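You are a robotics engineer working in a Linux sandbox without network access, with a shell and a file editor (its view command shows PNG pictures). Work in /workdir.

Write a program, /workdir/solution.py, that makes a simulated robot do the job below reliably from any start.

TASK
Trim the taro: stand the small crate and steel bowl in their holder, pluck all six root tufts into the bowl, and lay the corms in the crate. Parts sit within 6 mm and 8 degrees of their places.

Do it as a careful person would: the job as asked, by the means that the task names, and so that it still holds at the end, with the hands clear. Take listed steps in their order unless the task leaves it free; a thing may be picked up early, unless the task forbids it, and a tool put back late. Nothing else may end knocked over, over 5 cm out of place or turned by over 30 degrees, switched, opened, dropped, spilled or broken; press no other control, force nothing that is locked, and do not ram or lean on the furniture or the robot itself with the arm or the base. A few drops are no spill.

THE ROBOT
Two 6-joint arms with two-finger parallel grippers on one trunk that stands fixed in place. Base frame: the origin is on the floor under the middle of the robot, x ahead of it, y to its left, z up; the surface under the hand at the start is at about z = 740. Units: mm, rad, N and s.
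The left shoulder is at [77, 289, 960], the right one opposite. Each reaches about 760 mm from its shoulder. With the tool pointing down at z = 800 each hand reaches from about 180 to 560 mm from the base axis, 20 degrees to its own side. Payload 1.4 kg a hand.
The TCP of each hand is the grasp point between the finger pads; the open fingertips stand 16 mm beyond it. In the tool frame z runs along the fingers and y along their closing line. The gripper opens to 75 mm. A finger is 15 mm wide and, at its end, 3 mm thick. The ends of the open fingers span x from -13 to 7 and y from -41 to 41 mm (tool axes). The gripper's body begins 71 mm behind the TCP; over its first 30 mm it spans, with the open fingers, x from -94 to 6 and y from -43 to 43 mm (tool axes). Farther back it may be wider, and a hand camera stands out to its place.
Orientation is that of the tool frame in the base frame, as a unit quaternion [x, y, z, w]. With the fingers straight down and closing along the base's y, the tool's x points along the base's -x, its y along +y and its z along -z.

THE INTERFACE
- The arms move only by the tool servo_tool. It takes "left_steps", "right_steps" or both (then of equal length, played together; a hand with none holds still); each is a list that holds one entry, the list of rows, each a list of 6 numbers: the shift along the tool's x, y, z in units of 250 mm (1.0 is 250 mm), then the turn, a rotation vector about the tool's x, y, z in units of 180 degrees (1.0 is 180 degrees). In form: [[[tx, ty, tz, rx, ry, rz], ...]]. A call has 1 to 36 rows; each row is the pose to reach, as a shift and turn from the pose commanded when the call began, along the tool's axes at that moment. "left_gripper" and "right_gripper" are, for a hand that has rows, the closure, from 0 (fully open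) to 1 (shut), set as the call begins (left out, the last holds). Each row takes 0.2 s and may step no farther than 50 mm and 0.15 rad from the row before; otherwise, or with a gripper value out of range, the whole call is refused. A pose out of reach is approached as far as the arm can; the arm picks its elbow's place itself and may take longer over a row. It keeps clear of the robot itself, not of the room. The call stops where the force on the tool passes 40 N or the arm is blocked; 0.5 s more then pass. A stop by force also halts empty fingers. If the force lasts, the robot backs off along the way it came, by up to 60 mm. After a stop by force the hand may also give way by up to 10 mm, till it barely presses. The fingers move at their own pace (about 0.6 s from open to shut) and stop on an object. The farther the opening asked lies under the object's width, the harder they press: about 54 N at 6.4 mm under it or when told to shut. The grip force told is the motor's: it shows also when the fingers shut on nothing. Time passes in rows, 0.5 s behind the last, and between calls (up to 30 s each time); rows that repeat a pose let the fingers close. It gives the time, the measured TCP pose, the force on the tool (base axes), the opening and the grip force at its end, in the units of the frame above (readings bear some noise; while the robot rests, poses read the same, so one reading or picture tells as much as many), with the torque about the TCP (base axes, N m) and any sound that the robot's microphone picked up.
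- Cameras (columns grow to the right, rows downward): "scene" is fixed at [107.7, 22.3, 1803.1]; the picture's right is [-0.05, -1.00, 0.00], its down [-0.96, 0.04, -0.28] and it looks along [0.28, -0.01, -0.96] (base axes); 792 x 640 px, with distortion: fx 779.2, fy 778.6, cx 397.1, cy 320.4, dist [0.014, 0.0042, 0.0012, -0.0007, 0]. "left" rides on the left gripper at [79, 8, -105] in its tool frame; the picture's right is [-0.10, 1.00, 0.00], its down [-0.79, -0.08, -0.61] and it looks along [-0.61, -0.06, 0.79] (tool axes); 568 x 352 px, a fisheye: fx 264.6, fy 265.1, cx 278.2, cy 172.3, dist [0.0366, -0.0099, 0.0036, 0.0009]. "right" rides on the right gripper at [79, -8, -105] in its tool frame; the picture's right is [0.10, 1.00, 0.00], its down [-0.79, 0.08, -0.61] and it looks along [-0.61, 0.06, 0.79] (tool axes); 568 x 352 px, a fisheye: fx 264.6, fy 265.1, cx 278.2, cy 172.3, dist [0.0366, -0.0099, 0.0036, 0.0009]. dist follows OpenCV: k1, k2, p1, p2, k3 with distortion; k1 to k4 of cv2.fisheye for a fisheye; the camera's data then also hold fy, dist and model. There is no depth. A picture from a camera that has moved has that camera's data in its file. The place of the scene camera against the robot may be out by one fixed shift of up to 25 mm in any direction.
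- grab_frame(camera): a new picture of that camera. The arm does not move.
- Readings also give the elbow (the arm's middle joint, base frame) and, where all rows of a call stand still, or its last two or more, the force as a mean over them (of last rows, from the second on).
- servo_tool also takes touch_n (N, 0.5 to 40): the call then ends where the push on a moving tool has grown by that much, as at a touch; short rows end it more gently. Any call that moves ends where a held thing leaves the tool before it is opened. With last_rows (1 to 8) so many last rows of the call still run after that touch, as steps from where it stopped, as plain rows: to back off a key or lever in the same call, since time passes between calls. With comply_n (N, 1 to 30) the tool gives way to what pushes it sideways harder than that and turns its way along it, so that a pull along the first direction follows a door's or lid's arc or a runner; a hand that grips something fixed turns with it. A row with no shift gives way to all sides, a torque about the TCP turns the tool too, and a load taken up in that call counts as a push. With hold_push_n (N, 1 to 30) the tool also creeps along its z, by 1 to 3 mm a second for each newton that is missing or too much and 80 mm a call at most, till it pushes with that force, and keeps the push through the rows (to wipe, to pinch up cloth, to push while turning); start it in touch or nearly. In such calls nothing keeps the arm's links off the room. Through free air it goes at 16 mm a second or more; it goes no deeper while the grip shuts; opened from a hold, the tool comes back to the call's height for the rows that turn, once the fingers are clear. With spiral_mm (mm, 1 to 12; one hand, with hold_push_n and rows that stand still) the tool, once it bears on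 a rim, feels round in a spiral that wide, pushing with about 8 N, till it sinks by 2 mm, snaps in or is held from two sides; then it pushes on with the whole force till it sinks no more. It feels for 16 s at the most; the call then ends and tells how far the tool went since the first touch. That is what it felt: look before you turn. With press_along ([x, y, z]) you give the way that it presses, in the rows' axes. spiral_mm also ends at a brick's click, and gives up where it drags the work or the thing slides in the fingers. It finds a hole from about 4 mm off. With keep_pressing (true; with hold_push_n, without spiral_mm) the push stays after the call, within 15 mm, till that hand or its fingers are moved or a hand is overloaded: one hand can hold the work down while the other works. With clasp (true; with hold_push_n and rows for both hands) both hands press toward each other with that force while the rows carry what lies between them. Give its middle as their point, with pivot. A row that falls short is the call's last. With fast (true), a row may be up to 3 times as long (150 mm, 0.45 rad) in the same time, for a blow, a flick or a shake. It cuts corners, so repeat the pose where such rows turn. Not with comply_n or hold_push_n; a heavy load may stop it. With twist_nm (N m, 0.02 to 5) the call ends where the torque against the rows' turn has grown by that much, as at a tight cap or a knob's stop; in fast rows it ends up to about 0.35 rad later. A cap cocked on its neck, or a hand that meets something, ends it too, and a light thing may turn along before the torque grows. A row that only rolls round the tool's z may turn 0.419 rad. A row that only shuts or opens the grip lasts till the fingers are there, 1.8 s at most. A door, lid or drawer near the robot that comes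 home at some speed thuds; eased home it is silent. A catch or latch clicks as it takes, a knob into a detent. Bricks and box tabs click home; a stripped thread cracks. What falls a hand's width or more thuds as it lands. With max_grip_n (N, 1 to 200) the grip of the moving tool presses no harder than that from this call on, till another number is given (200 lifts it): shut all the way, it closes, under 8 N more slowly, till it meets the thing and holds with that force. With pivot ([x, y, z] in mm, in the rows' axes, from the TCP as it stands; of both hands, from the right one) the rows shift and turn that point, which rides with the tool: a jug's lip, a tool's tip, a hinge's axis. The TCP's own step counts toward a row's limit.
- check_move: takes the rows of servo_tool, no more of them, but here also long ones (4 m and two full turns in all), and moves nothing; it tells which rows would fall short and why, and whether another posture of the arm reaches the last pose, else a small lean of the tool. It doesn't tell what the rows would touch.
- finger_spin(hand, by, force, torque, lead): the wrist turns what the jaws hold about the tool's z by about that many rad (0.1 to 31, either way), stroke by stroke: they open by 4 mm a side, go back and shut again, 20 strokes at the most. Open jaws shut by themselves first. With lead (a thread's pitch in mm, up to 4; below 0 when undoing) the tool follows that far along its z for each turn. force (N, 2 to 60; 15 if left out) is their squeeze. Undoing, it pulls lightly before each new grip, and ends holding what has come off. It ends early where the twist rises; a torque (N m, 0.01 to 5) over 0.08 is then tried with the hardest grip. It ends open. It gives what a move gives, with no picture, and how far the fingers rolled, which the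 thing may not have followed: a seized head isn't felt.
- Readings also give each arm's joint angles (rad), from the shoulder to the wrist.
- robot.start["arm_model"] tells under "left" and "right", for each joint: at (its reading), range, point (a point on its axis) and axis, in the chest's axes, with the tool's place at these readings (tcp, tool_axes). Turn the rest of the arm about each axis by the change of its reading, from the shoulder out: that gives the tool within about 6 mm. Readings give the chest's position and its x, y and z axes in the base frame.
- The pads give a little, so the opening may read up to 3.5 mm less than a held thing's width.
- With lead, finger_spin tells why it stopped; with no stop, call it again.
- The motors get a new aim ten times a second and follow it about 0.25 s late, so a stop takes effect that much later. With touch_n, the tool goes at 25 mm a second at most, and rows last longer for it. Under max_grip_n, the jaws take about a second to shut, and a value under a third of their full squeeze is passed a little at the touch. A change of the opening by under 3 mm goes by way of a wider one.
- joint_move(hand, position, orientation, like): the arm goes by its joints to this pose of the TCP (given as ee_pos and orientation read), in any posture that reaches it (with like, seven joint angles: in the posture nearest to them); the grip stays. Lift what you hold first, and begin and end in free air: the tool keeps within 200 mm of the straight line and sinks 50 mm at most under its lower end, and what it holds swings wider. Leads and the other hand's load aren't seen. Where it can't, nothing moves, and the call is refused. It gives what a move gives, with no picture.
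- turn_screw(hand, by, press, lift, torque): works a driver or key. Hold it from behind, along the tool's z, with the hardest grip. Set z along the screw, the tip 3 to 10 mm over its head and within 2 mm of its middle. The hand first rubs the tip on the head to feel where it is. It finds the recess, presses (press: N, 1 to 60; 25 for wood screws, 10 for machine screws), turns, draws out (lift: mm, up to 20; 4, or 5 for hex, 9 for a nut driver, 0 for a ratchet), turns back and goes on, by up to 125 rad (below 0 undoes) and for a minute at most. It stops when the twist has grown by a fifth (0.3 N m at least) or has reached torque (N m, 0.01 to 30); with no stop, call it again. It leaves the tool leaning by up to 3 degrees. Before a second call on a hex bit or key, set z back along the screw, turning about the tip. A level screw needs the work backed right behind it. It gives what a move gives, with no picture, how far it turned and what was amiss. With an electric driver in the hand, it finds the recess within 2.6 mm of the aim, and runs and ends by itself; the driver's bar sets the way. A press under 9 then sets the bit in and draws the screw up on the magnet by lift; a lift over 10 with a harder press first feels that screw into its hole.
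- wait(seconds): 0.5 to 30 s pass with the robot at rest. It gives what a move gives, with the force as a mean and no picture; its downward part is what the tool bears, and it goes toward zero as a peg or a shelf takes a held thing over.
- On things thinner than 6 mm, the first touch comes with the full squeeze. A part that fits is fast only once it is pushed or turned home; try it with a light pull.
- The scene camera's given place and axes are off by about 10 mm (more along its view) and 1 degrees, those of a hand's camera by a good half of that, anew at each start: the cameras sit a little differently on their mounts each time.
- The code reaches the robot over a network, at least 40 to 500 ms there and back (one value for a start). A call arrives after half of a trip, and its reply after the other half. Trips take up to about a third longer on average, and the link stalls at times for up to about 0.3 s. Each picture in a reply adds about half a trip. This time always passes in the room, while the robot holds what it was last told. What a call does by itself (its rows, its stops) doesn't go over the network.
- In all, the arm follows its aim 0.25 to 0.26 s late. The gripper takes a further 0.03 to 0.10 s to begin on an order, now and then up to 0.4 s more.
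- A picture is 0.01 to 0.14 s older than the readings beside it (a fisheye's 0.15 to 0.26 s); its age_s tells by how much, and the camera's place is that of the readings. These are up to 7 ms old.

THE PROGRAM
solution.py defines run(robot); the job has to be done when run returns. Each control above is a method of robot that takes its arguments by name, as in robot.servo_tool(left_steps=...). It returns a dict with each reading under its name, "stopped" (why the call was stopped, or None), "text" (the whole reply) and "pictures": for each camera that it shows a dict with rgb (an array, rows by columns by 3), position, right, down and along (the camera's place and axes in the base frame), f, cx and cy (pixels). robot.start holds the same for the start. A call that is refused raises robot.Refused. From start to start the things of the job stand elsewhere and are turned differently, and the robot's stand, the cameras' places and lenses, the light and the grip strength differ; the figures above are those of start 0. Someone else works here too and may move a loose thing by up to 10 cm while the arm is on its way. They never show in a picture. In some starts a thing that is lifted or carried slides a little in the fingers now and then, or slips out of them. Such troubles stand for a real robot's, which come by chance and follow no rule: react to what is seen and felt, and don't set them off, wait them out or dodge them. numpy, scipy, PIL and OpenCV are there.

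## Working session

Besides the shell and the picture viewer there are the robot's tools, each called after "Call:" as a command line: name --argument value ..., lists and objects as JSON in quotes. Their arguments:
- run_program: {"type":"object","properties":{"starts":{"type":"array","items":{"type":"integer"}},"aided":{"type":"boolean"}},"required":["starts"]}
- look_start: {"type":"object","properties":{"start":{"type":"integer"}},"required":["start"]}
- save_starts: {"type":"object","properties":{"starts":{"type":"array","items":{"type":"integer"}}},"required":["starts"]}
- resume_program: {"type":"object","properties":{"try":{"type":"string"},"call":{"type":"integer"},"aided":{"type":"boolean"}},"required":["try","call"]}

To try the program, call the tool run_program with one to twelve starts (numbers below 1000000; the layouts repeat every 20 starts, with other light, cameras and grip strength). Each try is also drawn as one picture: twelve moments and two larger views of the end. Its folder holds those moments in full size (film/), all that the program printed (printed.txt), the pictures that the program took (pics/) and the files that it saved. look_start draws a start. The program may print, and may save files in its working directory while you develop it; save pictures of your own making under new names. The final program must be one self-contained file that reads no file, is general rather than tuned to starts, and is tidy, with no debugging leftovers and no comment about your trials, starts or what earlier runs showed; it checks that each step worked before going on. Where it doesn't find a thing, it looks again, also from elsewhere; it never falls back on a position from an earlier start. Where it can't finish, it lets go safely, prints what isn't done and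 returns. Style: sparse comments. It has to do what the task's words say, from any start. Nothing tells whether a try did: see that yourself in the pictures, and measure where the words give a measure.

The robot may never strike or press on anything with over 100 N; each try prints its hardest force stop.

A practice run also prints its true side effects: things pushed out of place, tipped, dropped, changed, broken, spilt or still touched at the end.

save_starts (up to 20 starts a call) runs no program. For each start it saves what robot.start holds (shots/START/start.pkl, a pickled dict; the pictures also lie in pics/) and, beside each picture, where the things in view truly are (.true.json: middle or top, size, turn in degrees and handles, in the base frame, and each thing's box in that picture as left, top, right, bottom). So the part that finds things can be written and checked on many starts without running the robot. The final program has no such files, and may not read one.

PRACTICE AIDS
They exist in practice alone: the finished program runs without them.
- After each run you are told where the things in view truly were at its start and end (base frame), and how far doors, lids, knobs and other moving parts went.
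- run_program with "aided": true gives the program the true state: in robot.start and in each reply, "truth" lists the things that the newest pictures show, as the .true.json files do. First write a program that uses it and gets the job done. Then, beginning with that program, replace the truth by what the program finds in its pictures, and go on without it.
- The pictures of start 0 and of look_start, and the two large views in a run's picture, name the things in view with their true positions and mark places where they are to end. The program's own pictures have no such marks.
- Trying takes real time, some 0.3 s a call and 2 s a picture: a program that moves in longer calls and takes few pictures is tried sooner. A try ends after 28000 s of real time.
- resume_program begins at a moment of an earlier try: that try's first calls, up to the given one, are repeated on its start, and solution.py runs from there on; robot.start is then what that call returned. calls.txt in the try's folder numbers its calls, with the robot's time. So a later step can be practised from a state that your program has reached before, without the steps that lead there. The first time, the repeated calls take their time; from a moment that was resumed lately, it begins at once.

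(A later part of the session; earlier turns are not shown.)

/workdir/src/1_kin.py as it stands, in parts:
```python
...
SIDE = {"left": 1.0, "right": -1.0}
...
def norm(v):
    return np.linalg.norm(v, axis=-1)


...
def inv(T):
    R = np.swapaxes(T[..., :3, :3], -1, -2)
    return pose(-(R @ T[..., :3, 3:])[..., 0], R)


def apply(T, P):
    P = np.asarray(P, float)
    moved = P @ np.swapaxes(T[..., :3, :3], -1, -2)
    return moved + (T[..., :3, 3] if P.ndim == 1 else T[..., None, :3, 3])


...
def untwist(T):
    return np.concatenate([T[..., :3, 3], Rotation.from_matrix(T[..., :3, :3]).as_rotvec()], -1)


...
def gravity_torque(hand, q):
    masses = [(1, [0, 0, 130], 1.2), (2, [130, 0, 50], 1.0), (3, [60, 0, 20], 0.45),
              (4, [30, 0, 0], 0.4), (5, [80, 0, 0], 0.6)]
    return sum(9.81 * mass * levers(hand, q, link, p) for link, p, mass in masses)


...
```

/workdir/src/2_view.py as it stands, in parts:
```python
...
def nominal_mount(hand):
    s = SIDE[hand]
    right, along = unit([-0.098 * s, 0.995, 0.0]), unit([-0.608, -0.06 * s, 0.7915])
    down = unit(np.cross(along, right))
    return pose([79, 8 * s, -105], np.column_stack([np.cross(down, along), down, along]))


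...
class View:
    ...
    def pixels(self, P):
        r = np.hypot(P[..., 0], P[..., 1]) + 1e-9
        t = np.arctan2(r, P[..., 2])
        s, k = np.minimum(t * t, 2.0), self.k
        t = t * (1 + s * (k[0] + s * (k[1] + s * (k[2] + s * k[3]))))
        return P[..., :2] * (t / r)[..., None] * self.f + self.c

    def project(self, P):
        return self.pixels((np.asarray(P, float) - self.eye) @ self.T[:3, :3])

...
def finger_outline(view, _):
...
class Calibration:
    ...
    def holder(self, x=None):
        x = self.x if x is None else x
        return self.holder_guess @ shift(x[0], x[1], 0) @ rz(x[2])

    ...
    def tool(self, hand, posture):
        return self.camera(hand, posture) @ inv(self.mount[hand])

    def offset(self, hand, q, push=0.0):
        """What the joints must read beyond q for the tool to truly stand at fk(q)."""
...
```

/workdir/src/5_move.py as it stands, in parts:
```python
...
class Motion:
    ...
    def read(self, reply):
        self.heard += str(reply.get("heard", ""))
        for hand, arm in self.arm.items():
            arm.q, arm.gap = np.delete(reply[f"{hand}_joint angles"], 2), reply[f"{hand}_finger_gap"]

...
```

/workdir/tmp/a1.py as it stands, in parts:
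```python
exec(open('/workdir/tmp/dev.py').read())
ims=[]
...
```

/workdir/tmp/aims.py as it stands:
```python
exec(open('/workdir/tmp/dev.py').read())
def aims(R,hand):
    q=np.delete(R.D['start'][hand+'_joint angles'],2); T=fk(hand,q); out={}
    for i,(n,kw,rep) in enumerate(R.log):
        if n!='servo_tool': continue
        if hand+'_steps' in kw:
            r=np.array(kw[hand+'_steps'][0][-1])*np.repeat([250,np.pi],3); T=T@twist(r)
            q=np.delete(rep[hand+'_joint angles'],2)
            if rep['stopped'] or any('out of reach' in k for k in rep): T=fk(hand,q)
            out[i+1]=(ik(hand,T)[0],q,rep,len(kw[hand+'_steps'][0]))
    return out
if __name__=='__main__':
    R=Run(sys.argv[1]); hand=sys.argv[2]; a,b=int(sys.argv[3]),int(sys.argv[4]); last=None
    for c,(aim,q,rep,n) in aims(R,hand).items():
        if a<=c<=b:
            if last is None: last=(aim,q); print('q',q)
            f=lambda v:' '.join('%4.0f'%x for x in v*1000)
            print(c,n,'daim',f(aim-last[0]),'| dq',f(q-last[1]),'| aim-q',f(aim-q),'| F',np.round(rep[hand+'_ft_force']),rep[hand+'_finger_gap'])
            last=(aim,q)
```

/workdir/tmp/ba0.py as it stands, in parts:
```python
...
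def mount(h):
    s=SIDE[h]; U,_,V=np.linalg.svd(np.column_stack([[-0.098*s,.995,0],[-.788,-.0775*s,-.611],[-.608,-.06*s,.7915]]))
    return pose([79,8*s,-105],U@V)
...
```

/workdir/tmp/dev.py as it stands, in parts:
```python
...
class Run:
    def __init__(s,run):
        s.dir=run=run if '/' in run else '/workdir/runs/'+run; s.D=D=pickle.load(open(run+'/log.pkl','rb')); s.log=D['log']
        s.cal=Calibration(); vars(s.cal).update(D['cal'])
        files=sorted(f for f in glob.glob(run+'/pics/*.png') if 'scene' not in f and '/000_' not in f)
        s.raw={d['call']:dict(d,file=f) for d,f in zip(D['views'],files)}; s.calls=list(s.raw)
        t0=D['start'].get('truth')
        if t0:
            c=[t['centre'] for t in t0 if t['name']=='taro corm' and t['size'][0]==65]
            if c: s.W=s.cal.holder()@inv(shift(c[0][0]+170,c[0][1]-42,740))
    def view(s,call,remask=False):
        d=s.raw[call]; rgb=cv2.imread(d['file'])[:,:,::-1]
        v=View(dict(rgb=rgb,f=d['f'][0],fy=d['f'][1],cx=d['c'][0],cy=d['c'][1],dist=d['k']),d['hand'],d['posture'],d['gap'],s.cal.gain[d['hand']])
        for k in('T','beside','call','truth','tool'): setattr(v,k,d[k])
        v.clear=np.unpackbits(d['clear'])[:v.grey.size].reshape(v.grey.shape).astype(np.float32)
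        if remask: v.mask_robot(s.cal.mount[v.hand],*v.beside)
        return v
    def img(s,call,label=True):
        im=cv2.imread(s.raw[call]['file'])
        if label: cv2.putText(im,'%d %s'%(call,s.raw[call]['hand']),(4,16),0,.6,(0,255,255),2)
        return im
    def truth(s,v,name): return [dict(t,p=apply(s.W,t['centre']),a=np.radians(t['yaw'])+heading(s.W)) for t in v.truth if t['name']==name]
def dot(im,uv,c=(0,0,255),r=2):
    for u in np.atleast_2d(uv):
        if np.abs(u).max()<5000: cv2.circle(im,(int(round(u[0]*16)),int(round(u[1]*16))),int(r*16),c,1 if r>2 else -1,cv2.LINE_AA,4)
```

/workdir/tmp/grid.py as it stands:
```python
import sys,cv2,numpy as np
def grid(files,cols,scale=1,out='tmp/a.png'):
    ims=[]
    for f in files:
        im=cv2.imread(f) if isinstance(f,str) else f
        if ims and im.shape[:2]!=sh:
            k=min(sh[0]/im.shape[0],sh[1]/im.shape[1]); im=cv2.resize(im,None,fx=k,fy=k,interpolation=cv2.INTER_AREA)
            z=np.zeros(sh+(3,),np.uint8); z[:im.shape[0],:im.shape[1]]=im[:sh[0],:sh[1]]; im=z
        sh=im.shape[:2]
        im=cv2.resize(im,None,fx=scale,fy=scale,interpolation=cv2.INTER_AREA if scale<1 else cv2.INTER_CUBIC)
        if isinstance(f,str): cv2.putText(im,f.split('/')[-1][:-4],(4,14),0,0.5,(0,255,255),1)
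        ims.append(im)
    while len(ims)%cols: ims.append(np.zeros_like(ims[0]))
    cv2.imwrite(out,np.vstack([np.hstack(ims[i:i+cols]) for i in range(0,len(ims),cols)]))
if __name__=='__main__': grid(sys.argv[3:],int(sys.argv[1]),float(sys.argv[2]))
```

```bash
cd /workdir; python - <<'E'
import re
s=open('tmp/dev.py').read()
s=s.replace("files=sorted(f for f in glob.glob(run+'/pics/*.png') if 'scene' not in f and '/000_' not in f)","files=sorted((f for f in glob.glob(run+'/pics/*.png') if 'scene' not in f and '/000_' not in f),key=lambda f:int(os.path.basename(f).split('_')[0]))")
open('tmp/dev.py','w').write(s)
E
cat > tmp/t1.py <<'E'
exec(open('/workdir/tmp/dev.py').read())
R=Run('008_start6')
print('mount right dev',untwist(inv(nominal_mount('right'))@R.cal.mount['right'])*[1,1,1,57,57,57], 'left',untwist(inv(nominal_mount('left'))@R.cal.mount['left'])*[1,1,1,57,57,57])
for h in SIDE: 
    p=R.cal.x[R.cal.TERMS[h]]; print(h,p[:3],p[3:6]*57,p[6:12]*57,p[12:15],p[15:18]*57,p[-1])
ims=[]
for c in (101,187,189,R.calls[10]):
    v=R.view(c); im=R.img(c)
    for t in R.truth(v,'root tuft'): dot(im,v.project(t['p']),(0,0,255),4)
    P=finger_outline(v,None)[0]
    dot(im,v.pixels(apply(inv(R.cal.mount[v.hand]),P)),(0,255,0),1)
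    ims.append(im)
grid(ims,2,1.4)
E
python tmp/t1.py; for s in 2 3 4 5 8 9 11; do python - <<E
exec(open('/workdir/tmp/dev.py').read())
R=Run('008_start$s')
for h in SIDE: print($s,h,untwist(inv(nominal_mount(h))@R.cal.mount[h])*[1,1,1,57,57,57],R.cal.x[R.cal.TERMS[h]][12:18]*[1,1,1,57,57,57])
E
done
```

```text
mount right dev [ 3.13  3.6  -8.74  0.17  0.51  0.48] left [ 0.69 -1.59  2.31 -0.39  0.59  0.48]
left [ 1.   -7.87 -4.66] [-0.24 -0.83 -0.16] [ 0.99  0.02 -0.68 -0.75  1.93  0.07] [-0.01  1.44 -1.62] [-0.62  0.06  0.04] -0.08299851688486248
right [-4.6   5.68 -0.9 ] [-0.26 -1.15 -0.12] [-0.55  0.69  0.87 -2.87  1.62 -4.4 ] [ 5.79  2.75 11.94] [-0.3   0.26 -0.22] -0.19805174424592734
2 left [-3.82 -2.3  -3.14 -0.29 -0.06  0.04] [-0.07  0.95 -0.78 -0.26 -0.05 -0.04]
2 right [-3.63 -0.32 -3.43  0.08 -0.46 -0.18] [-0.13  1.11 -1.38 -0.11  0.19  0.13]
3 left [ 0.71  1.02 -4.54 -0.44  0.6   0.63] [-0.42  1.1  -0.04 -0.27 -0.06  0.  ]
3 right [ 3.91 -3.05  9.91  0.39  0.2   0.69] [ 0.4   1.05 -0.57 -0.11 -0.07 -0.06]
4 left [-1.96 -0.26  2.59 -0.46  0.42  0.22] [ 0.19  0.94 -1.42 -0.5   0.03  0.07]
4 right [  1.84  -5.09 -11.37   0.4   -0.32   0.2 ] [-0.33  0.67 -0.51 -0.35  0.09  0.04]
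5 left [ 3.53  2.97  6.01 -0.21  0.59 -0.13] [ 1.2  -1.36  1.13 -0.1  -0.25 -0.18]
5 right [-4.86 -2.28 -0.74 -0.22 -0.52 -0.07] [ 0.39  0.83 -1.   -0.33  0.16  0.12]
8 left [-2.07  2.38 -0.62  0.44  0.03 -0.33] [ 0.64  1.48 -1.07 -0.05 -0.19 -0.22]
8 right [-2.77  4.81  1.68 -0.05 -0.59 -0.58] [-0.65  1.59 -1.66 -0.09  0.2   0.14]
9 left [ 2.39  2.25 -0.42  0.05  0.48 -0.2 ] [ 0.31  2.37 -0.94 -0.07 -0.16 -0.17]
9 right [-0.82  0.3   1.85  0.03 -0.74  0.19] [-0.29  1.09 -1.21 -0.29 -0.08 -0.01]
11 left [ 2.59  1.09  7.37 -0.07  0.19  0.36] [ 0.41  1.5  -0.01 -0.08 -0.25 -0.21]
11 right [ -0.45  -5.07 -10.28  -0.03  -0.2    0.16] [ 0.17  0.13 -0.2  -0.34  0.06  0.03]
```

View /workdir/tmp/a.png

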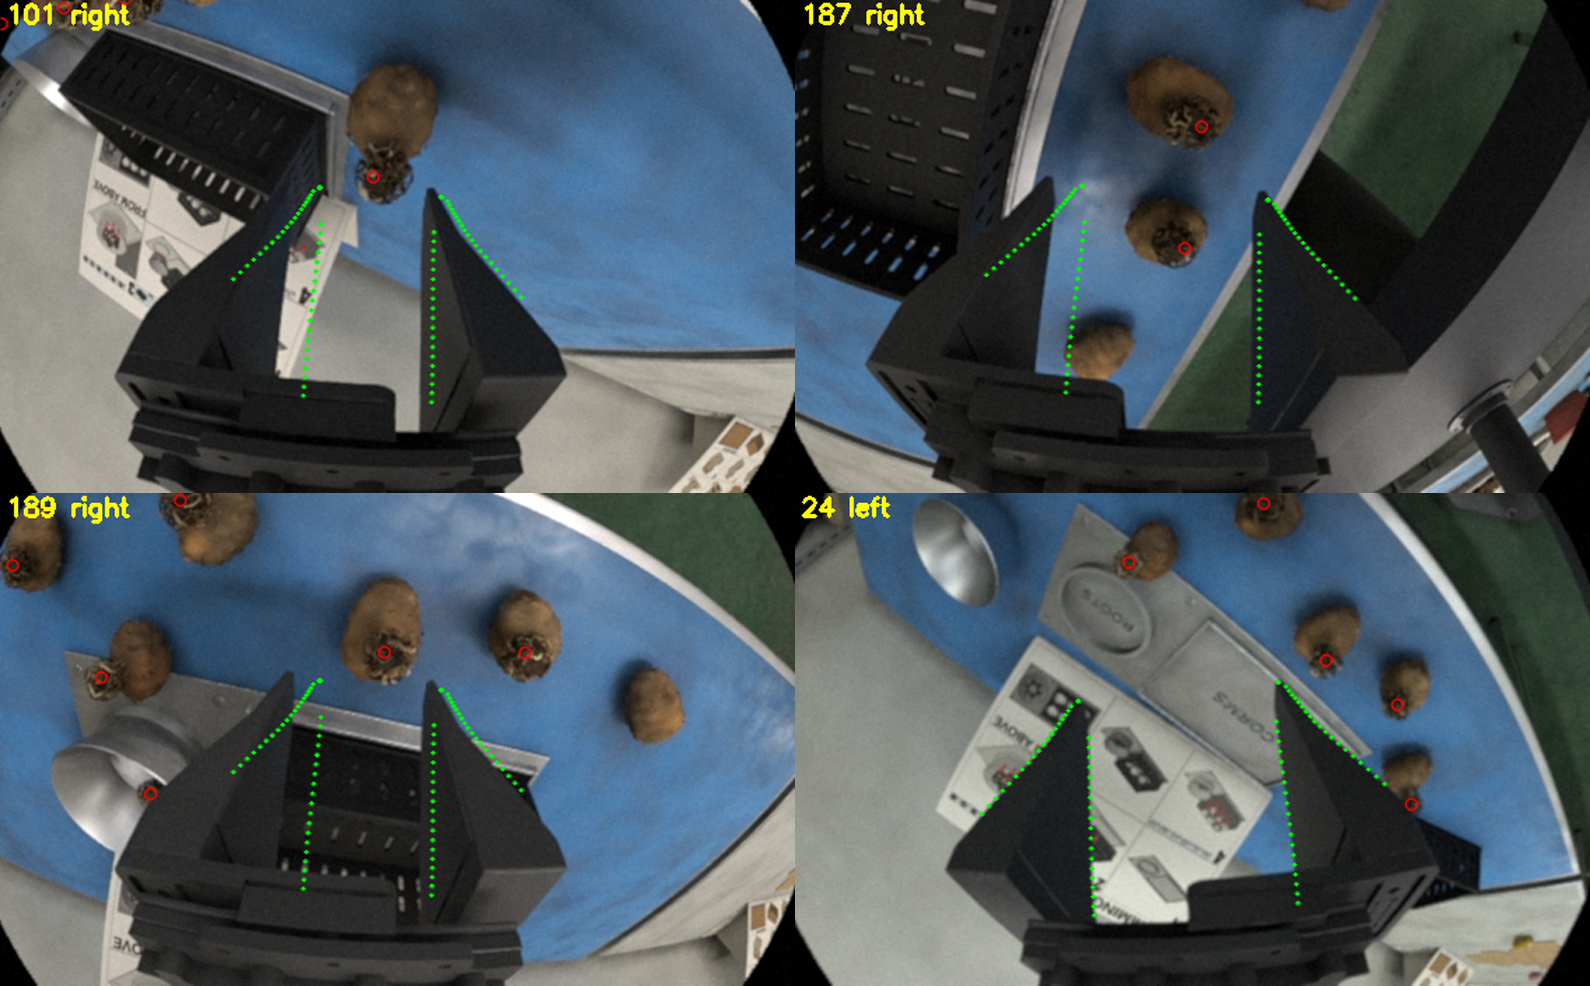

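```bash
cd /workdir; awk -F'[][ ]' '$2>=140 && $2<=175' runs/008_start8/dev.txt | cut -c1-180 | head -30; echo; awk -F'[][ ]' '$2>=285 && $2<=362' runs/008_start8/dev.txt | cut -c1-220 | grep -v settle| head -40
```

```text
[142 380s]   tuft dropped 2 cost 1.7
[142 380s]   lay left cost 2.5 [-178.  144.   21.] lean 0
[144 392s]     settle 1.8 -> 1.8 in 0
[148 398s]   refit corm 1 share 1.00 [-1.22  2.54 -0.1 ]
[148 398s]     truth err corm [-0.1  2.  -0.1] yaw -3 tilt 170
[148 398s] STEP 0 4 6
[152 411s]   refit corm 1 share 0.82 [ 0.65 -0.44  0.11]
[152 411s]   tuft score 0.73
[152 411s]     truth err corm [ 2.5 -0.1 -1.4] yaw 5 tilt 22 tuft [ 3.2  0.7 -5.6] yaw 5 tilt 22
[154 417s]   refit corm 1 share 0.93 [-1.31  2.17  0.03]
[154 417s]   refit corm 2 share 0.79 [-0.62  3.38 -0.08]
[154 417s]   tuft score 0.75
[154 417s]     truth err corm [ 1.8  3.3 -1.5] yaw 8 tilt 22 tuft [ 2.8  1.5 -4.3] yaw 8 tilt 22
[155 420s]     settle 1.5 -> 1.5 in 0
[156 421s] SOUND heard pop
[156 421s]   shut right corm 24.3
[157 423s] SETBACK the tuft came off before the corm was held
[162 435s]   tuft dropped 3 cost 1.7

[288 785s]   in crate 1 of 1
[288 785s]     truth err corm [ 1.1 -6.1  0. ] yaw 23 tilt 150
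[288 785s] STEP 0 0 5
[288 785s] crate next left [529.72 327.39 760.05] grip 0.4 {'left': np.float64(8.215890128670821), 'right': np.float64(8.710370904095294)}
[290 792s]   refit corm 1 share 1.00 [0.66 0.31 0.05]
[290 792s]     truth err corm [2.6 0.9 0.1] yaw -8 tilt 169
[292 800s]   refit corm 1 share 0.85 [-0.87 -1.53 -0.02]
[292 800s]   refit corm 2 share 0.95 [-0.55 -0.55  0.17]
[292 800s]     truth err corm [2.1 0.4 0.3] yaw -2 tilt 169
[294 804s]   shut left corm 41.6
[295 806s]   lay left cost 8.0 [ 30. 146.  41.] lean 34
[302 823s]   in crate 2 of 2
[302 823s]     truth err corm [ 0.6 -2.1 -0.9] yaw 22 tilt 157
[302 823s]     truth err corm [ 1.3 -2.3  0.1] yaw 15 tilt 150
[302 823s] STEP 0 0 4
[302 823s] crate next left [451.04 262.63 759.98] grip 0.4 {'left': np.float64(8.574557222713562), 'right': np.float64(8.078869650383826)}
[304 830s]   refit corm 1 share 0.57 [ 1.41 -1.54 -0.02]
[304 830s]     truth err corm [ 3.5  4.5 -0. ] yaw -33 tilt 151
[306 836s]   refit corm 1 share 0.60 [-1.83 -0.51 -0.03]
[306 836s]   refit corm 2 share 0.96 [-4.5  -3.99 -0.41]
[306 836s]     truth err corm [-1.   0.5 -0.5] yaw 1 tilt 151
[309 842s]   shut left corm 40.6
[310 844s]   lay left cost 8.2 [30. 14. 41.] lean 52
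[318 867s]   in crate 3 of 3
[318 867s]     truth err corm [ 0.5 -2.1 -0.9] yaw 20 tilt 157
[318 867s]     truth err corm [1.9 2.7 0. ] yaw -23 tilt 150
[318 867s]     truth err corm [ 1.2 -0.6 -1.1] yaw -8 tilt 151
[318 867s] STEP 0 0 3
[318 867s] crate next left [519.33 163.1  760.06] grip 1.9 {'left': np.float64(inf), 'right': np.float64(inf)}
[320 873s]   refit corm 1 share 0.97 [ 0.71 -1.21  0.12]
[320 873s]     truth err corm [ 2.8 -0.9 -0.8] yaw -5 tilt 22
[322 879s]   refit corm 1 share 0.88 [-0.41  0.97  0.16]
[322 879s]   refit corm 2 share 0.94 [-0.1   0.67  0.27]
[322 879s]     truth err corm [ 2.7 -0.2 -0.6] yaw -3 tilt 22
[325 885s]   shut left corm 44.2
[326 887s] SETBACK no free pose to lay the corm at
[326 887s]   lay left cost 3.6 [-178.  254.   21.] lean 9
[331 900s]   refit corm 1 share 0.90 [0.11 0.81 0.18]
[331 900s]     truth err corm [ 0.8  0.3 -0.8] yaw 2 tilt 22
[349 948s]   vessel crate share 0.77 [616.76   6.19 744.46]
```

```bash
cd /workdir; awk -F'[][ ]' '$2>=160 && $2<=175' runs/008_start4/dev.txt | cut -c1-180 | head -30; echo; awk -F'[][ ]' '$2>=325 && $2<=346' runs/008_start5/dev.txt | cut -c1-420 | grep -v settle| head -40
```

```text
[161 358s]   refit corm 1 share 0.82 [2.38 5.92 0.12]
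[161 358s]   tuft score 0.71
[161 358s]     truth err corm [ 2.4  2.  -0.9] yaw -3 tilt 22 tuft [ 1.3 -0.1 -4.8] yaw -3 tilt 22
[161 358s] STEP 0 4 6
[165 370s]   refit corm 1 share 0.80 [-2.38 -3.27  0.09]
[165 370s]   tuft score 0.63
[165 370s]     truth err corm [ 0.  -1.2 -0.8] yaw 9 tilt 22 tuft [-0.6 -0.2 -4.6] yaw 9 tilt 22
[167 376s]   refit corm 1 share 0.88 [-0.58 -0.59 -0.03]
[167 376s]   refit corm 2 share 0.85 [-0.28 -0.15 -0.3 ]
[167 376s]   tuft score 0.64
[167 376s]     truth err corm [-0.2 -1.4 -1.1] yaw 7 tilt 22 tuft [-0.8  0.1 -4.1] yaw 7 tilt 22
[169 379s]     settle 2.9 -> 1.5 in 1
[170 380s] SOUND heard pop
[170 380s]   shut right corm 23.6
[171 382s] SETBACK the tuft came off before the corm was held

[334 852s]   in crate 4 of 4
[334 852s]     truth err corm [ 0.9  6.1 -1. ] yaw -30 tilt 159
[334 852s]     truth err corm [0.1 0.6 0. ] yaw -27 tilt 176
[334 852s]     truth err corm [ 2.3 -5.  -0.9] yaw -81 tilt 169
[334 852s]     truth err corm [ 4.7  3.8 -1. ] yaw 36 tilt 166
[334 852s] STEP 0 0 2
[334 852s] crate next left [437.38  51.17 759.92] grip 0.5 {'left': np.float64(11.465697006214722), 'right': np.float64(12.853655360854267)}
[336 859s]   refit corm 1 share 1.00 [-0.81 -1.99 -0.08]
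[336 859s]     truth err corm [-1.4 -1.3 -0.2] yaw -9 tilt 170
[338 864s]   refit corm 1 share 0.93 [ 0.72  0.58 -0.09]
[338 864s]   refit corm 2 share 0.96 [ 0.48  0.55 -0.29]
[338 864s]     truth err corm [-1.  -0.8 -0.4] yaw -7 tilt 170
[342 872s]   shut left corm 40.7
[343 873s]   lay left cost 11.2 [-32.58 144.12  70.34] lean 9
[344 880s] STOP time: 880.0
[344 880s] SETBACK stopped in row 19 (left hand): the force on the tool passed its limit at 40 N (the readings are from after the stop); the commanded pose is now the measured one
[344 880s]   lay left cost 2.5 [-178.  122.   21.] lean 0
```

```bash
cd /workdir; cat > tmp/t1.py <<'E'
exec(open('/workdir/tmp/dev.py').read())
ims=[]
for run,cs in (('008_start8',(152,154,318)),('008_start4',(165,167,None)),('008_start5',(334,-2,None))):
    R=Run(run)
    for c in cs:
        if c is None: continue
        if c<0: c=R.calls[c]
        v=R.view(c); im=R.img(c)
        for t in R.truth(v,'root tuft'): dot(im,v.project(t['p']),(0,0,255),3)
        ims.append(im)
grid(ims,3,1.1)
E
python tmp/t1.py; python - <<'E'
import pickle,json
D=pickle.load(open('/workdir/runs/008_start8/log.pkl','rb'))
for t in D['start']['truth']:
    if 'tuft' in t['name'] or 'corm' in t['name']: print(t)
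E
```

```text
{'name': 'taro corm', 'centre': [519.0, 164.0, 761.0], 'size': [61.0, 49.0, 46.0], 'yaw': 27.0, 'tilt': 22, 'foot_top_z': [728.0, 795.0]}
{'name': 'root tuft', 'centre': [513.0, 173.0, 796.0], 'size': [26.0, 26.0, 27.0], 'yaw': 27.0, 'tilt': 22, 'foot_top_z': [778.0, 815.0]}
{'name': 'taro corm', 'centre': [427.0, 54.0, 760.0], 'size': [55.0, 46.0, 42.0], 'yaw': 15.0, 'tilt': 21, 'foot_top_z': [731.0, 788.0]}
{'name': 'root tuft', 'centre': [429.0, 43.0, 791.0], 'size': [27.0, 26.0, 24.0], 'yaw': 15.0, 'tilt': 21, 'foot_top_z': [775.0, 807.0]}
{'name': 'taro corm', 'centre': [450.0, -28.0, 759.0], 'size': [65.0, 47.0, 42.0], 'yaw': 2.0, 'tilt': 7, 'foot_top_z': [734.0, 784.0]}
{'name': 'root tuft', 'centre': [449.0, -27.0, 793.0], 'size': [26.0, 25.0, 26.0], 'yaw': 2.0, 'tilt': 7, 'foot_top_z': [779.0, 808.0]}
{'name': 'taro corm', 'centre': [454.0, -218.0, 758.0], 'size': [52.0, 42.0, 38.0], 'yaw': -8.0, 'tilt': 22, 'foot_top_z': [727.0, 788.0]}
{'name': 'root tuft', 'centre': [446.0, -229.0, 786.0], 'size': [26.0, 24.0, 24.0], 'yaw': -8.0, 'tilt': 22, 'foot_top_z': [768.0, 804.0]}
{'name': 'taro corm', 'centre': [536.0, -338.0, 760.0], 'size': [58.0, 46.0, 42.0], 'yaw': -108.0, 'tilt': 5, 'foot_top_z': [737.0, 783.0]}
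{'name': 'root tuft', 'centre': [533.0, -333.0, 794.0], 'size': [24.0, 25.0, 25.0], 'yaw': -108.0, 'tilt': 5, 'foot_top_z': [780.0, 807.0]}
{'name': 'taro corm', 'centre': [433.0, -315.0, 759.0], 'size': [63.0, 45.0, 41.0], 'yaw': 19.0, 'tilt': 28, 'foot_top_z': [729.0, 789.0]}
{'name': 'root tuft', 'centre': [428.0, -302.0, 789.0], 'size': [26.0, 26.0, 26.0], 'yaw': 19.0, 'tilt': 28, 'foot_top_z': [771.0, 807.0]}
```

View /workdir/tmp/a.png

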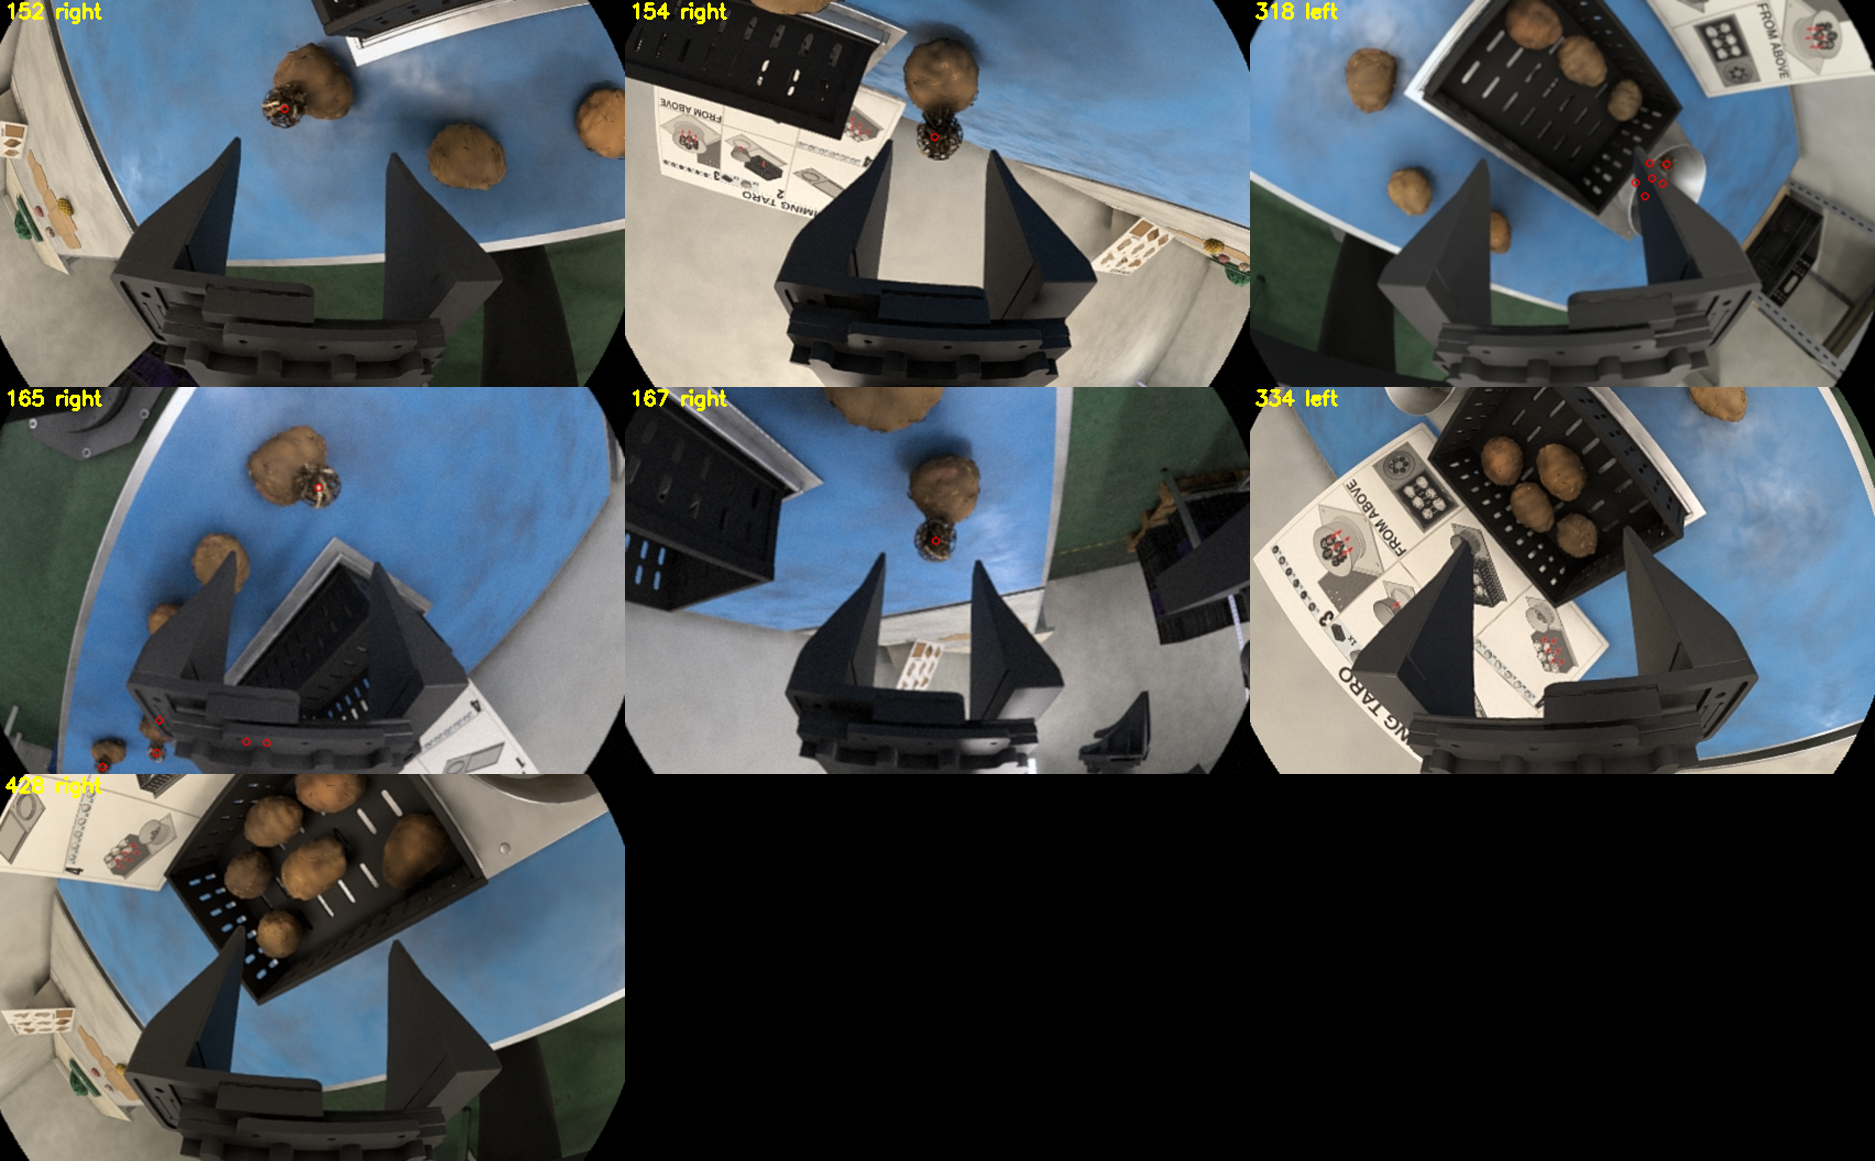

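View /workdir/start0/pics/000_scene.png

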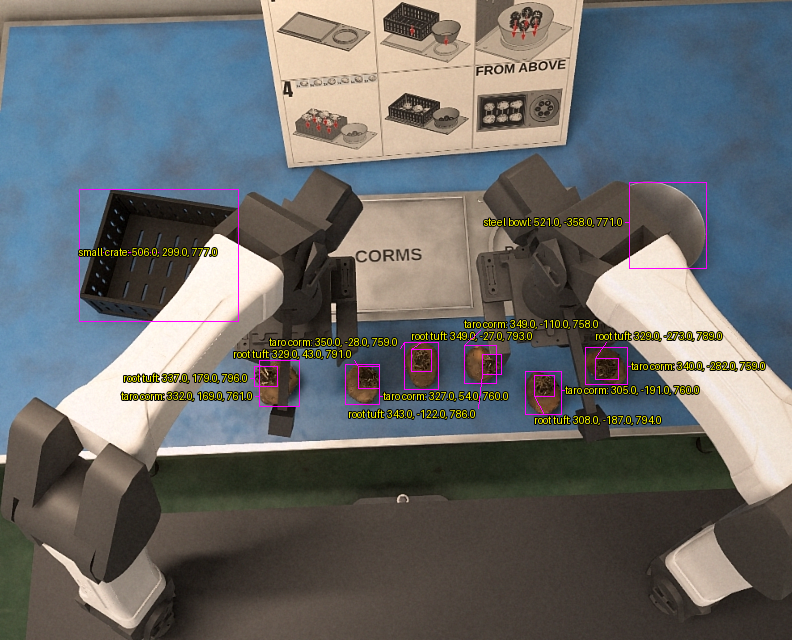

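```bash
cd /workdir; cat src/1_kin.py; ls runs/008_start5 runs/008_start5/film
```

```text
"""Trim the taro.

The arms calibrate themselves on the holder, seat the crate and the bowl in it,
pluck each tuft hand against hand, and then lay the corms in the crate.
Units are mm, rad and N; poses are 4x4 matrices.
"""
import itertools
from contextlib import suppress
from functools import cached_property

import cv2
import numpy as np
from scipy.optimize import least_squares
from scipy.spatial.distance import cdist
from scipy.spatial.transform import Rotation

# Sizes of the things of the job; places on the holder count from its middle.
TABLE_Z = 740.0
TABLE_TOP = np.array([73.0, 0.0, 0.0]), np.array([330.0, 660.0, 9.0])
PLATE = np.array([196.0, 410.0, 3.0])
RIM_HEIGHT = 13.0
FRAME_AT, RING_AT = np.array([0.0, 80.0, 3.0]), np.array([0.0, -125.0, 3.0])
CRATE, CRATE_WALL, CRATE_FLOOR = np.array([160.0, 220.0, 75.0]), 6.5, 5.0
BOWL_FOOT, BOWL_RIM, BOWL_HEIGHT = 50.0, 71.5, 63.0
CARD_WIDTH, CARD_SLANT, CARD_LEAN = 420.0, 305.0, 0.515
CORM_LONG, CORM_SHORT, TUFT_RADIUS, TUFT_OUT = 29.0, 22.0, 12.5, 33.0
CORM_COUNT = 6
CELLS = np.array([[x, y] for x in (31.0, -31.0) for y in (-66.0, 0.0, 66.0)])

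SIDE = {"left": 1.0, "right": -1.0}
OTHER = {"left": "right", "right": "left"}
OPEN = 75.0
Q_LOW = np.array([-2.583, -1.536, 0.31, -1.536, 0.035, -2.059])
Q_HIGH = np.array([3.019, 2.059, 3.054, 1.536, 3.107, 2.059])
UPPER_ARM, FOREARM, FOREARM_BEND = 264.0, np.hypot(245.0, 60.0), np.arctan2(60.0, 245.0)
UP = np.array([0.0, 0.0, 1.0])
DOWN = np.diag([-1.0, 1.0, -1.0])


class Setback(Exception):
    """A step did not work out; the job looks again and goes on from what it sees."""


# ---------------------------------------------------------------- geometry

def norm(v):
    return np.linalg.norm(v, axis=-1)


def unit(v):
    v = np.asarray(v, float)
    return v / np.maximum(norm(v), 1e-12)[..., None]


def turn(axis, angle):
    angle = np.asarray(angle, float)
    i, j = (axis + 1) % 3, (axis + 2) % 3
    T = np.zeros(angle.shape + (4, 4))
    T[..., axis, axis] = T[..., 3, 3] = 1
    T[..., i, i] = T[..., j, j] = np.cos(angle)
    T[..., j, i], T[..., i, j] = np.sin(angle), -np.sin(angle)
    return T


def rx(angle):
    return turn(0, angle)


def ry(angle):
    return turn(1, angle)


def rz(angle):
    return turn(2, angle)


def shift(x, y=None, z=None):
    p = np.asarray(x, float) if y is None else np.stack(np.broadcast_arrays(x, y, z), -1)
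    T = np.tile(np.eye(4), p.shape[:-1] + (1, 1))
    T[..., :3, 3] = p
    return T


def pose(p, R):
    T = shift(p)
    T[..., :3, :3] = R
    return T


def inv(T):
    R = np.swapaxes(T[..., :3, :3], -1, -2)
    return pose(-(R @ T[..., :3, 3:])[..., 0], R)


def apply(T, P):
    P = np.asarray(P, float)
    moved = P @ np.swapaxes(T[..., :3, :3], -1, -2)
    return moved + (T[..., :3, 3] if P.ndim == 1 else T[..., None, :3, 3])


def twist(x):
    return pose(x[:3], cv2.Rodrigues(np.asarray(x[3:6], float))[0])


def untwist(T):
    return np.concatenate([T[..., :3, 3], Rotation.from_matrix(T[..., :3, :3]).as_rotvec()], -1)


def heading(T):
    return np.arctan2(T[..., 1, 0], T[..., 0, 0])


def lean(T):
    return np.arccos(np.minimum(np.abs(T[..., 2, 2]), 1))


def wrap(angle, period=2 * np.pi):
    return (angle + period / 2) % period - period / 2


def combos(*axes):
    return [a.ravel() for a in np.meshgrid(*axes, indexing="ij")]


def line(A, B, count=12):
    d = untwist(inv(A) @ B)
    return np.array([A @ twist(d * s) for s in np.linspace(0, 1, count)])


def pointing(p, azimuth, tilt=0.0, roll=0.0):
    """Tool pose at p, the fingers tilted from straight down toward an azimuth."""
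    return shift(p) @ rz(azimuth) @ ry(-np.asarray(tilt)) @ pose(np.zeros(3), DOWN) @ rz(roll)


# ---------------------------------------------------------------- arms

def shoulder(hand):
    return np.array([60.0, 300.0 * SIDE[hand], 960.0])


def bearing(hand, p):
    d = np.asarray(p, float) - shoulder(hand)
    return np.arctan2(d[..., 1], d[..., 0])


def chain(hand, q):
    """Frames of the six links and of the tool."""
    s = SIDE[hand]
    q = np.moveaxis(np.asarray(q, float), -1, 0)
    steps = [shift(shoulder(hand)) @ rz(-s * q[0]), shift(20, 0, 0) @ ry(q[1]),
             shift(0, 0, UPPER_ARM) @ ry(q[2] - np.pi / 2), shift(245, 0, 60) @ ry(q[3]),
             shift(74, 0, 0) @ rz(s * (q[4] - np.pi / 2)), rx(-s * q[5]),
             shift(166.3, 0, -44) @ ry(np.pi / 2)]
    return list(itertools.accumulate(steps, np.matmul))


def fk(hand, q):
    return chain(hand, q)[-1]


def ik(hand, T, offset=0.0):
    """Joint angles and the room left to the nearest limit, which is negative out of reach."""
    s = SIDE[hand]
    W = apply(T, [-44, 0, -166.3]) - shoulder(hand)
    azimuth = np.arctan2(W[..., 1], W[..., 0])
    A = rz(-azimuth) @ T
    pitch = np.arctan2(-A[..., 2, 2], A[..., 0, 2])
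    swing = np.arcsin(np.clip(A[..., 1, 2], -1, 1))
    sin, cos = np.sin(pitch), np.cos(pitch)
    roll = np.arctan2(sin * A[..., 0, 1] + cos * A[..., 2, 1], -sin * A[..., 0, 0] - cos * A[..., 2, 0])
    r, h = np.hypot(W[..., 0], W[..., 1]) - 20 - 74 * cos, W[..., 2] + 74 * sin
    k = (r * r + h * h - UPPER_ARM ** 2 - FOREARM ** 2) / (2 * UPPER_ARM * FOREARM)
    bend = np.arccos(np.clip(k, -1, 1))
    q1 = np.arctan2(r, h) - np.arctan2(FOREARM * np.sin(bend), UPPER_ARM + FOREARM * np.cos(bend))
    q2 = bend + FOREARM_BEND
    q = np.stack([-s * azimuth, q1, q2, pitch - q1 - q2 + np.pi / 2, np.pi / 2 + s * swing, -s * roll], -1)
    room = np.minimum(q + offset - Q_LOW, Q_HIGH - q - offset) * [1, 1, 0.35, 1, 0.5, 1]
    return q, np.minimum(room.min(-1), np.minimum((r - 60) / 300, bend - 0.1))


def levers(hand, q, link, p):
    """Torque on each joint per newton that hangs at the point p of a link."""
    s, F = SIDE[hand], chain(hand, q)
    axes = [[0, 0, -s], [0, 1, 0], [0, 1, 0], [0, 1, 0], [0, 0, s], [-s, 0, 0]]
    axes = np.array([f[:3, :3] @ axis for f, axis in zip(F, axes)])
    d = (apply(F[link], p) - np.array(F)[:6, :3, 3]) / 1000
    return (d[:, 0] * axes[:, 1] - d[:, 1] * axes[:, 0]) * (np.arange(6) <= link)


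def gravity_torque(hand, q):
    masses = [(1, [0, 0, 130], 1.2), (2, [130, 0, 50], 1.0), (3, [60, 0, 20], 0.45),
              (4, [30, 0, 0], 0.4), (5, [80, 0, 0], 0.6)]
    return sum(9.81 * mass * levers(hand, q, link, p) for link, p, mass in masses)


def finger_edges(z):
    """At depths z along a finger: its front x, its back x and its thickness."""
    z = -np.asarray(z, float)
    return (np.interp(z, [-8, 0, 20], [7.4, 8.2, 8.9]),
            np.interp(z, [-14, -5, 10, 25, 45, 56], [-7.5, -15.3, -28.7, -42.2, -57.8, -90]),
            np.interp(z, [-15, -8, 0, 10, 20, 32, 44, 56], [2.7, 3.7, 4.6, 6.5, 9.4, 14.3, 19.3, 22]))


def finger_points(gap, depths=(16, 10, 3, -5, -13, -22, -32, -43, -51, -58, -68)):
    points = []
    for z, front, back, thick in zip(depths, *finger_edges(depths)):
        for u in np.linspace(0, 1, 2 + int((front - back) / 16)):
            for y in (gap / 2, gap / 2 + thick * (1 - 0.4 * u * (z > -50))):
                points.append([front + u * (back - front), y, z])
    points = np.array(points)
    return np.array([points, points * [1, -1, 1]])


def gripper_spheres(hand, gap):
    """The gripper with its camera as rows of x, y, z and radius, in the tool frame."""
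    fingers = finger_points(gap).reshape(-1, 3)
    y = 8 * SIDE[hand]
    body = [[a, b, -82, 12] for a in np.linspace(-83, -5, 5) for b in np.linspace(-32, 32, 4)]
    motor = [[-44, 0, z, 32] for z in (-105, -135, -165)]
    camera = [[x, y, -123, 7] for x in range(-8, 80, 12)] + [[92, y, -122, 20]]
    return np.vstack([np.c_[fingers, np.zeros(len(fingers))], body, motor, camera])


LINKS = [(1, [0, 0, 0, 52]), (1, [0, 0, 70, 42]), (1, [0, 0, 135, 42]), (1, [0, 0, 200, 42]),
         (2, [0, 0, 0, 55]), (2, [35, 0, 60, 48]), (2, [90, 0, 60, 38]), (2, [140, 0, 60, 38]),
         (2, [190, 0, 60, 38]), (3, [0, 0, 0, 44]), (3, [35, 0, 45, 42]), (3, [74, 0, 55, 42]),
         (4, [0, 0, 0, 40])]


def arm_spheres(hand, q, tool):
    """Centres and radii of the spheres of an arm that carries the spheres `tool`."""
    F = chain(hand, q)
    links = np.stack([apply(F[i], s[:3]) for i, s in LINKS], -2)
    return np.concatenate([links, apply(F[-1], tool[:, :3])], -2), np.r_[[s[3] for _, s in LINKS], tool[:, 3]]
runs/008_start5:
calls.txt
dev.txt
film
film.png
log.pkl
pics
printed.txt
solution.py

runs/008_start5/film:
00_0s.png
01_42s.png
02_71s.png
03_129s.png
04_181s.png
05_261s.png
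06_336s.png
07_473s.png
08_653s.png
09_852s.png
10_946s.png
11_1096s.png
```

```bash
cd /workdir; cat > tmp/t1.py <<'E'
exec(open('/workdir/tmp/dev.py').read())
R=Run('008_start5')
for c in (343,344,345):
    name,kw,rep=R.log[c-1]
    print(c,name,len(kw['left_steps'][0]),{k:rep[k] for k in rep if k.startswith('left') or k in('time','stopped')})
name,kw,rep=R.log[343]
q=np.delete(rep['left_joint angles'],2)
print(R.cal.tool('left',(q,0,gravity_torque('left',q))), R.cal.holder()[:3,3])
print(R.cal.offset('left',q))
for s in range(20):
    import json
    t=pickle.load(open('/workdir/shots/%d/start.pkl'%s,'rb'))
    f=glob.glob('/workdir/shots/%d/pics/*scene*.true.json'%s)[0]
    T=json.load(open(f)); T=T if isinstance(T,list) else T.get('things',T)
    c=[x['centre'] for x in T if x['name']=='taro corm' and x['size'][0]==65]
    print(s,c and (c[0][0]+170,c[0][1]-42),end='; ')
E
python tmp/t1.py; python tmp/aims.py 008_start5 left 343 344 | tail -32 | cut -c1-200
```

```text
343 servo_tool 4 {'stopped': None, 'time': 873.1, 'left_ee_pos': [436.9, 34.5, 785.6], 'left_orientation': [0.619, 0.784, -0.009, 0.045], 'left_ft_force': [-0.1, 0.6, -2.5], 'left_torque': [-0.06, 0.02, -0.01], 'left_finger_gap': 40.7, 'left_finger_force': 54.9, 'left_joint angles': [0.667, 0.953, 0.0, 1.199, 0.899, 1.552, -0.668], 'left_elbow': [244.9, 154.9, 1113.1], "left joints allow a turn about the tool's z of": [1.396, -2.793]}
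344 servo_tool 20 {'stopped': 'stopped in row 19 (left hand): the force on the tool passed its limit at 40 N (the readings are from after the stop); the commanded pose is now the measured one', 'time': 880.0, 'left_ee_pos': [519.1, -0.5, 898.8], 'left_orientation': [0.198, 0.962, -0.068, 0.176], 'left_ft_force': [-0.4, 0.9, -4.2], 'left_torque': [-0.01, 0.01, 0.06], 'left_finger_gap': 40.7, 'left_finger_force': 55.2, 'left_joint angles': [0.565, 1.084, 0.0, 0.51, 1.168, 1.569, 0.161], 'left_elbow': [274.1, 164.0, 1083.3], "left joints allow a turn about the tool's z of": [2.269, -1.92]}
345 servo_tool 12 {'stopped': None, 'time': 883.6, 'left_ee_pos': [446.1, 36.2, 818.5], 'left_orientation': [0.712, 0.698, 0.003, 0.076], 'left_ft_force': [6.0, -3.7, -0.7], 'left_torque': [0.04, 0.05, 0.05], 'left_finger_gap': 40.7, 'left_finger_force': 55.9, 'left_joint angles': [0.67, 0.836, 0.0, 1.283, 0.871, 1.559, -0.92], 'left_elbow': [229.1, 166.0, 1136.8], "left joints allow a turn about the tool's z of": [1.047, -3.142]}
[[ -0.86   0.44   0.25 512.63]
 [  0.42   0.9   -0.14  21.25]
 [ -0.29  -0.01  -0.96 889.69]
 [  0.     0.     0.     1.  ]] [614.26 -63.57 740.  ]
[ 0.02 -0.05  0.08 -0.12 -0.01  0.07]
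0 (520.0, -70.0); 1 (570.0, -70.0); 2 (520.0, -20.0); 3 (470.0, -70.0); 4 (620.0, -120.0); 5 (620.0, -70.0); 6 (520.0, -170.0); 7 (570.0, -120.0); 8 (620.0, -70.0); 9 (420.0, 30.0); 10 (620.0, -70.0); 11 (470.0, -170.0); 12 (570.0, -70.0); 13 (520.0, -70.0); 14 (570.0, -70.0); 15 (470.0, -70.0); 16 (570.0, 30.0); 17 (620.0, -70.0); 18 (520.0, -170.0); 19 (620.0, -120.0); q [ 0.67  0.95  1.2   0.9   1.55 -0.67]
343 4 daim    0    0    0    0    0    0 | dq    0    0    0    0    0    0 | aim-q    1  -15  -15   12    7   -2 | F [-0.  1. -2.] 40.7
344 20 daim -103  146 -674  257   10  831 | dq -102  131 -689  269   17  829 | aim-q    0   -0    0   -0    0   -0 | F [-0.  1. -4.] 40.7
```

```bash
cd /workdir; cat > tmp/t1.py <<'E'
exec(open('/workdir/tmp/dev.py').read())
rows=[]
for d in sorted(glob.glob('/workdir/runs/00[78]_*')):
    D=pickle.load(open(d+'/log.pkl','rb'))
    for name,kw,rep in D['log']:
        if name!='servo_tool': continue
        for h in SIDE:
            if h+'_steps' in kw:
                q=np.delete(rep[h+'_joint angles'],2); rows.append((q[2],q[4],norm(rep[h+'_ft_force']),rep[h+'_finger_force']))
rows=np.array(rows)
for a,b in zip([.3,.4,.5,.6,.7,.8,.9,1,1.2,1.5,2],[.4,.5,.6,.7,.8,.9,1,1.2,1.5,2,3.2]):
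    m=(rows[:,0]>=a)&(rows[:,0]<b)
    if m.any(): print(a,b,m.sum(),np.percentile(rows[m,2],[50,90,99,100]))
E
python tmp/t1.py
```

```text
0.3 0.4 1 [1.88 1.88 1.88 1.88]
0.4 0.5 22 [ 2.89  8.01  9.92 10.16]
0.5 0.6 50 [5.5  7.63 9.36 9.42]
0.6 0.7 79 [ 5.19  8.81 11.61 12.7 ]
0.7 0.8 115 [ 4.66  7.56 10.38 10.69]
0.8 0.9 194 [ 4.7   7.27 10.13 11.05]
0.9 1 226 [ 3.52  6.85  9.33 10.04]
1 1.2 589 [3.83 6.04 8.89 9.8 ]
1.2 1.5 878 [3.13 5.03 7.4  8.94]
1.5 2 2774 [ 2.38  3.97  6.12 16.28]
2 3.2 764 [2.28 3.54 4.95 5.94]
```

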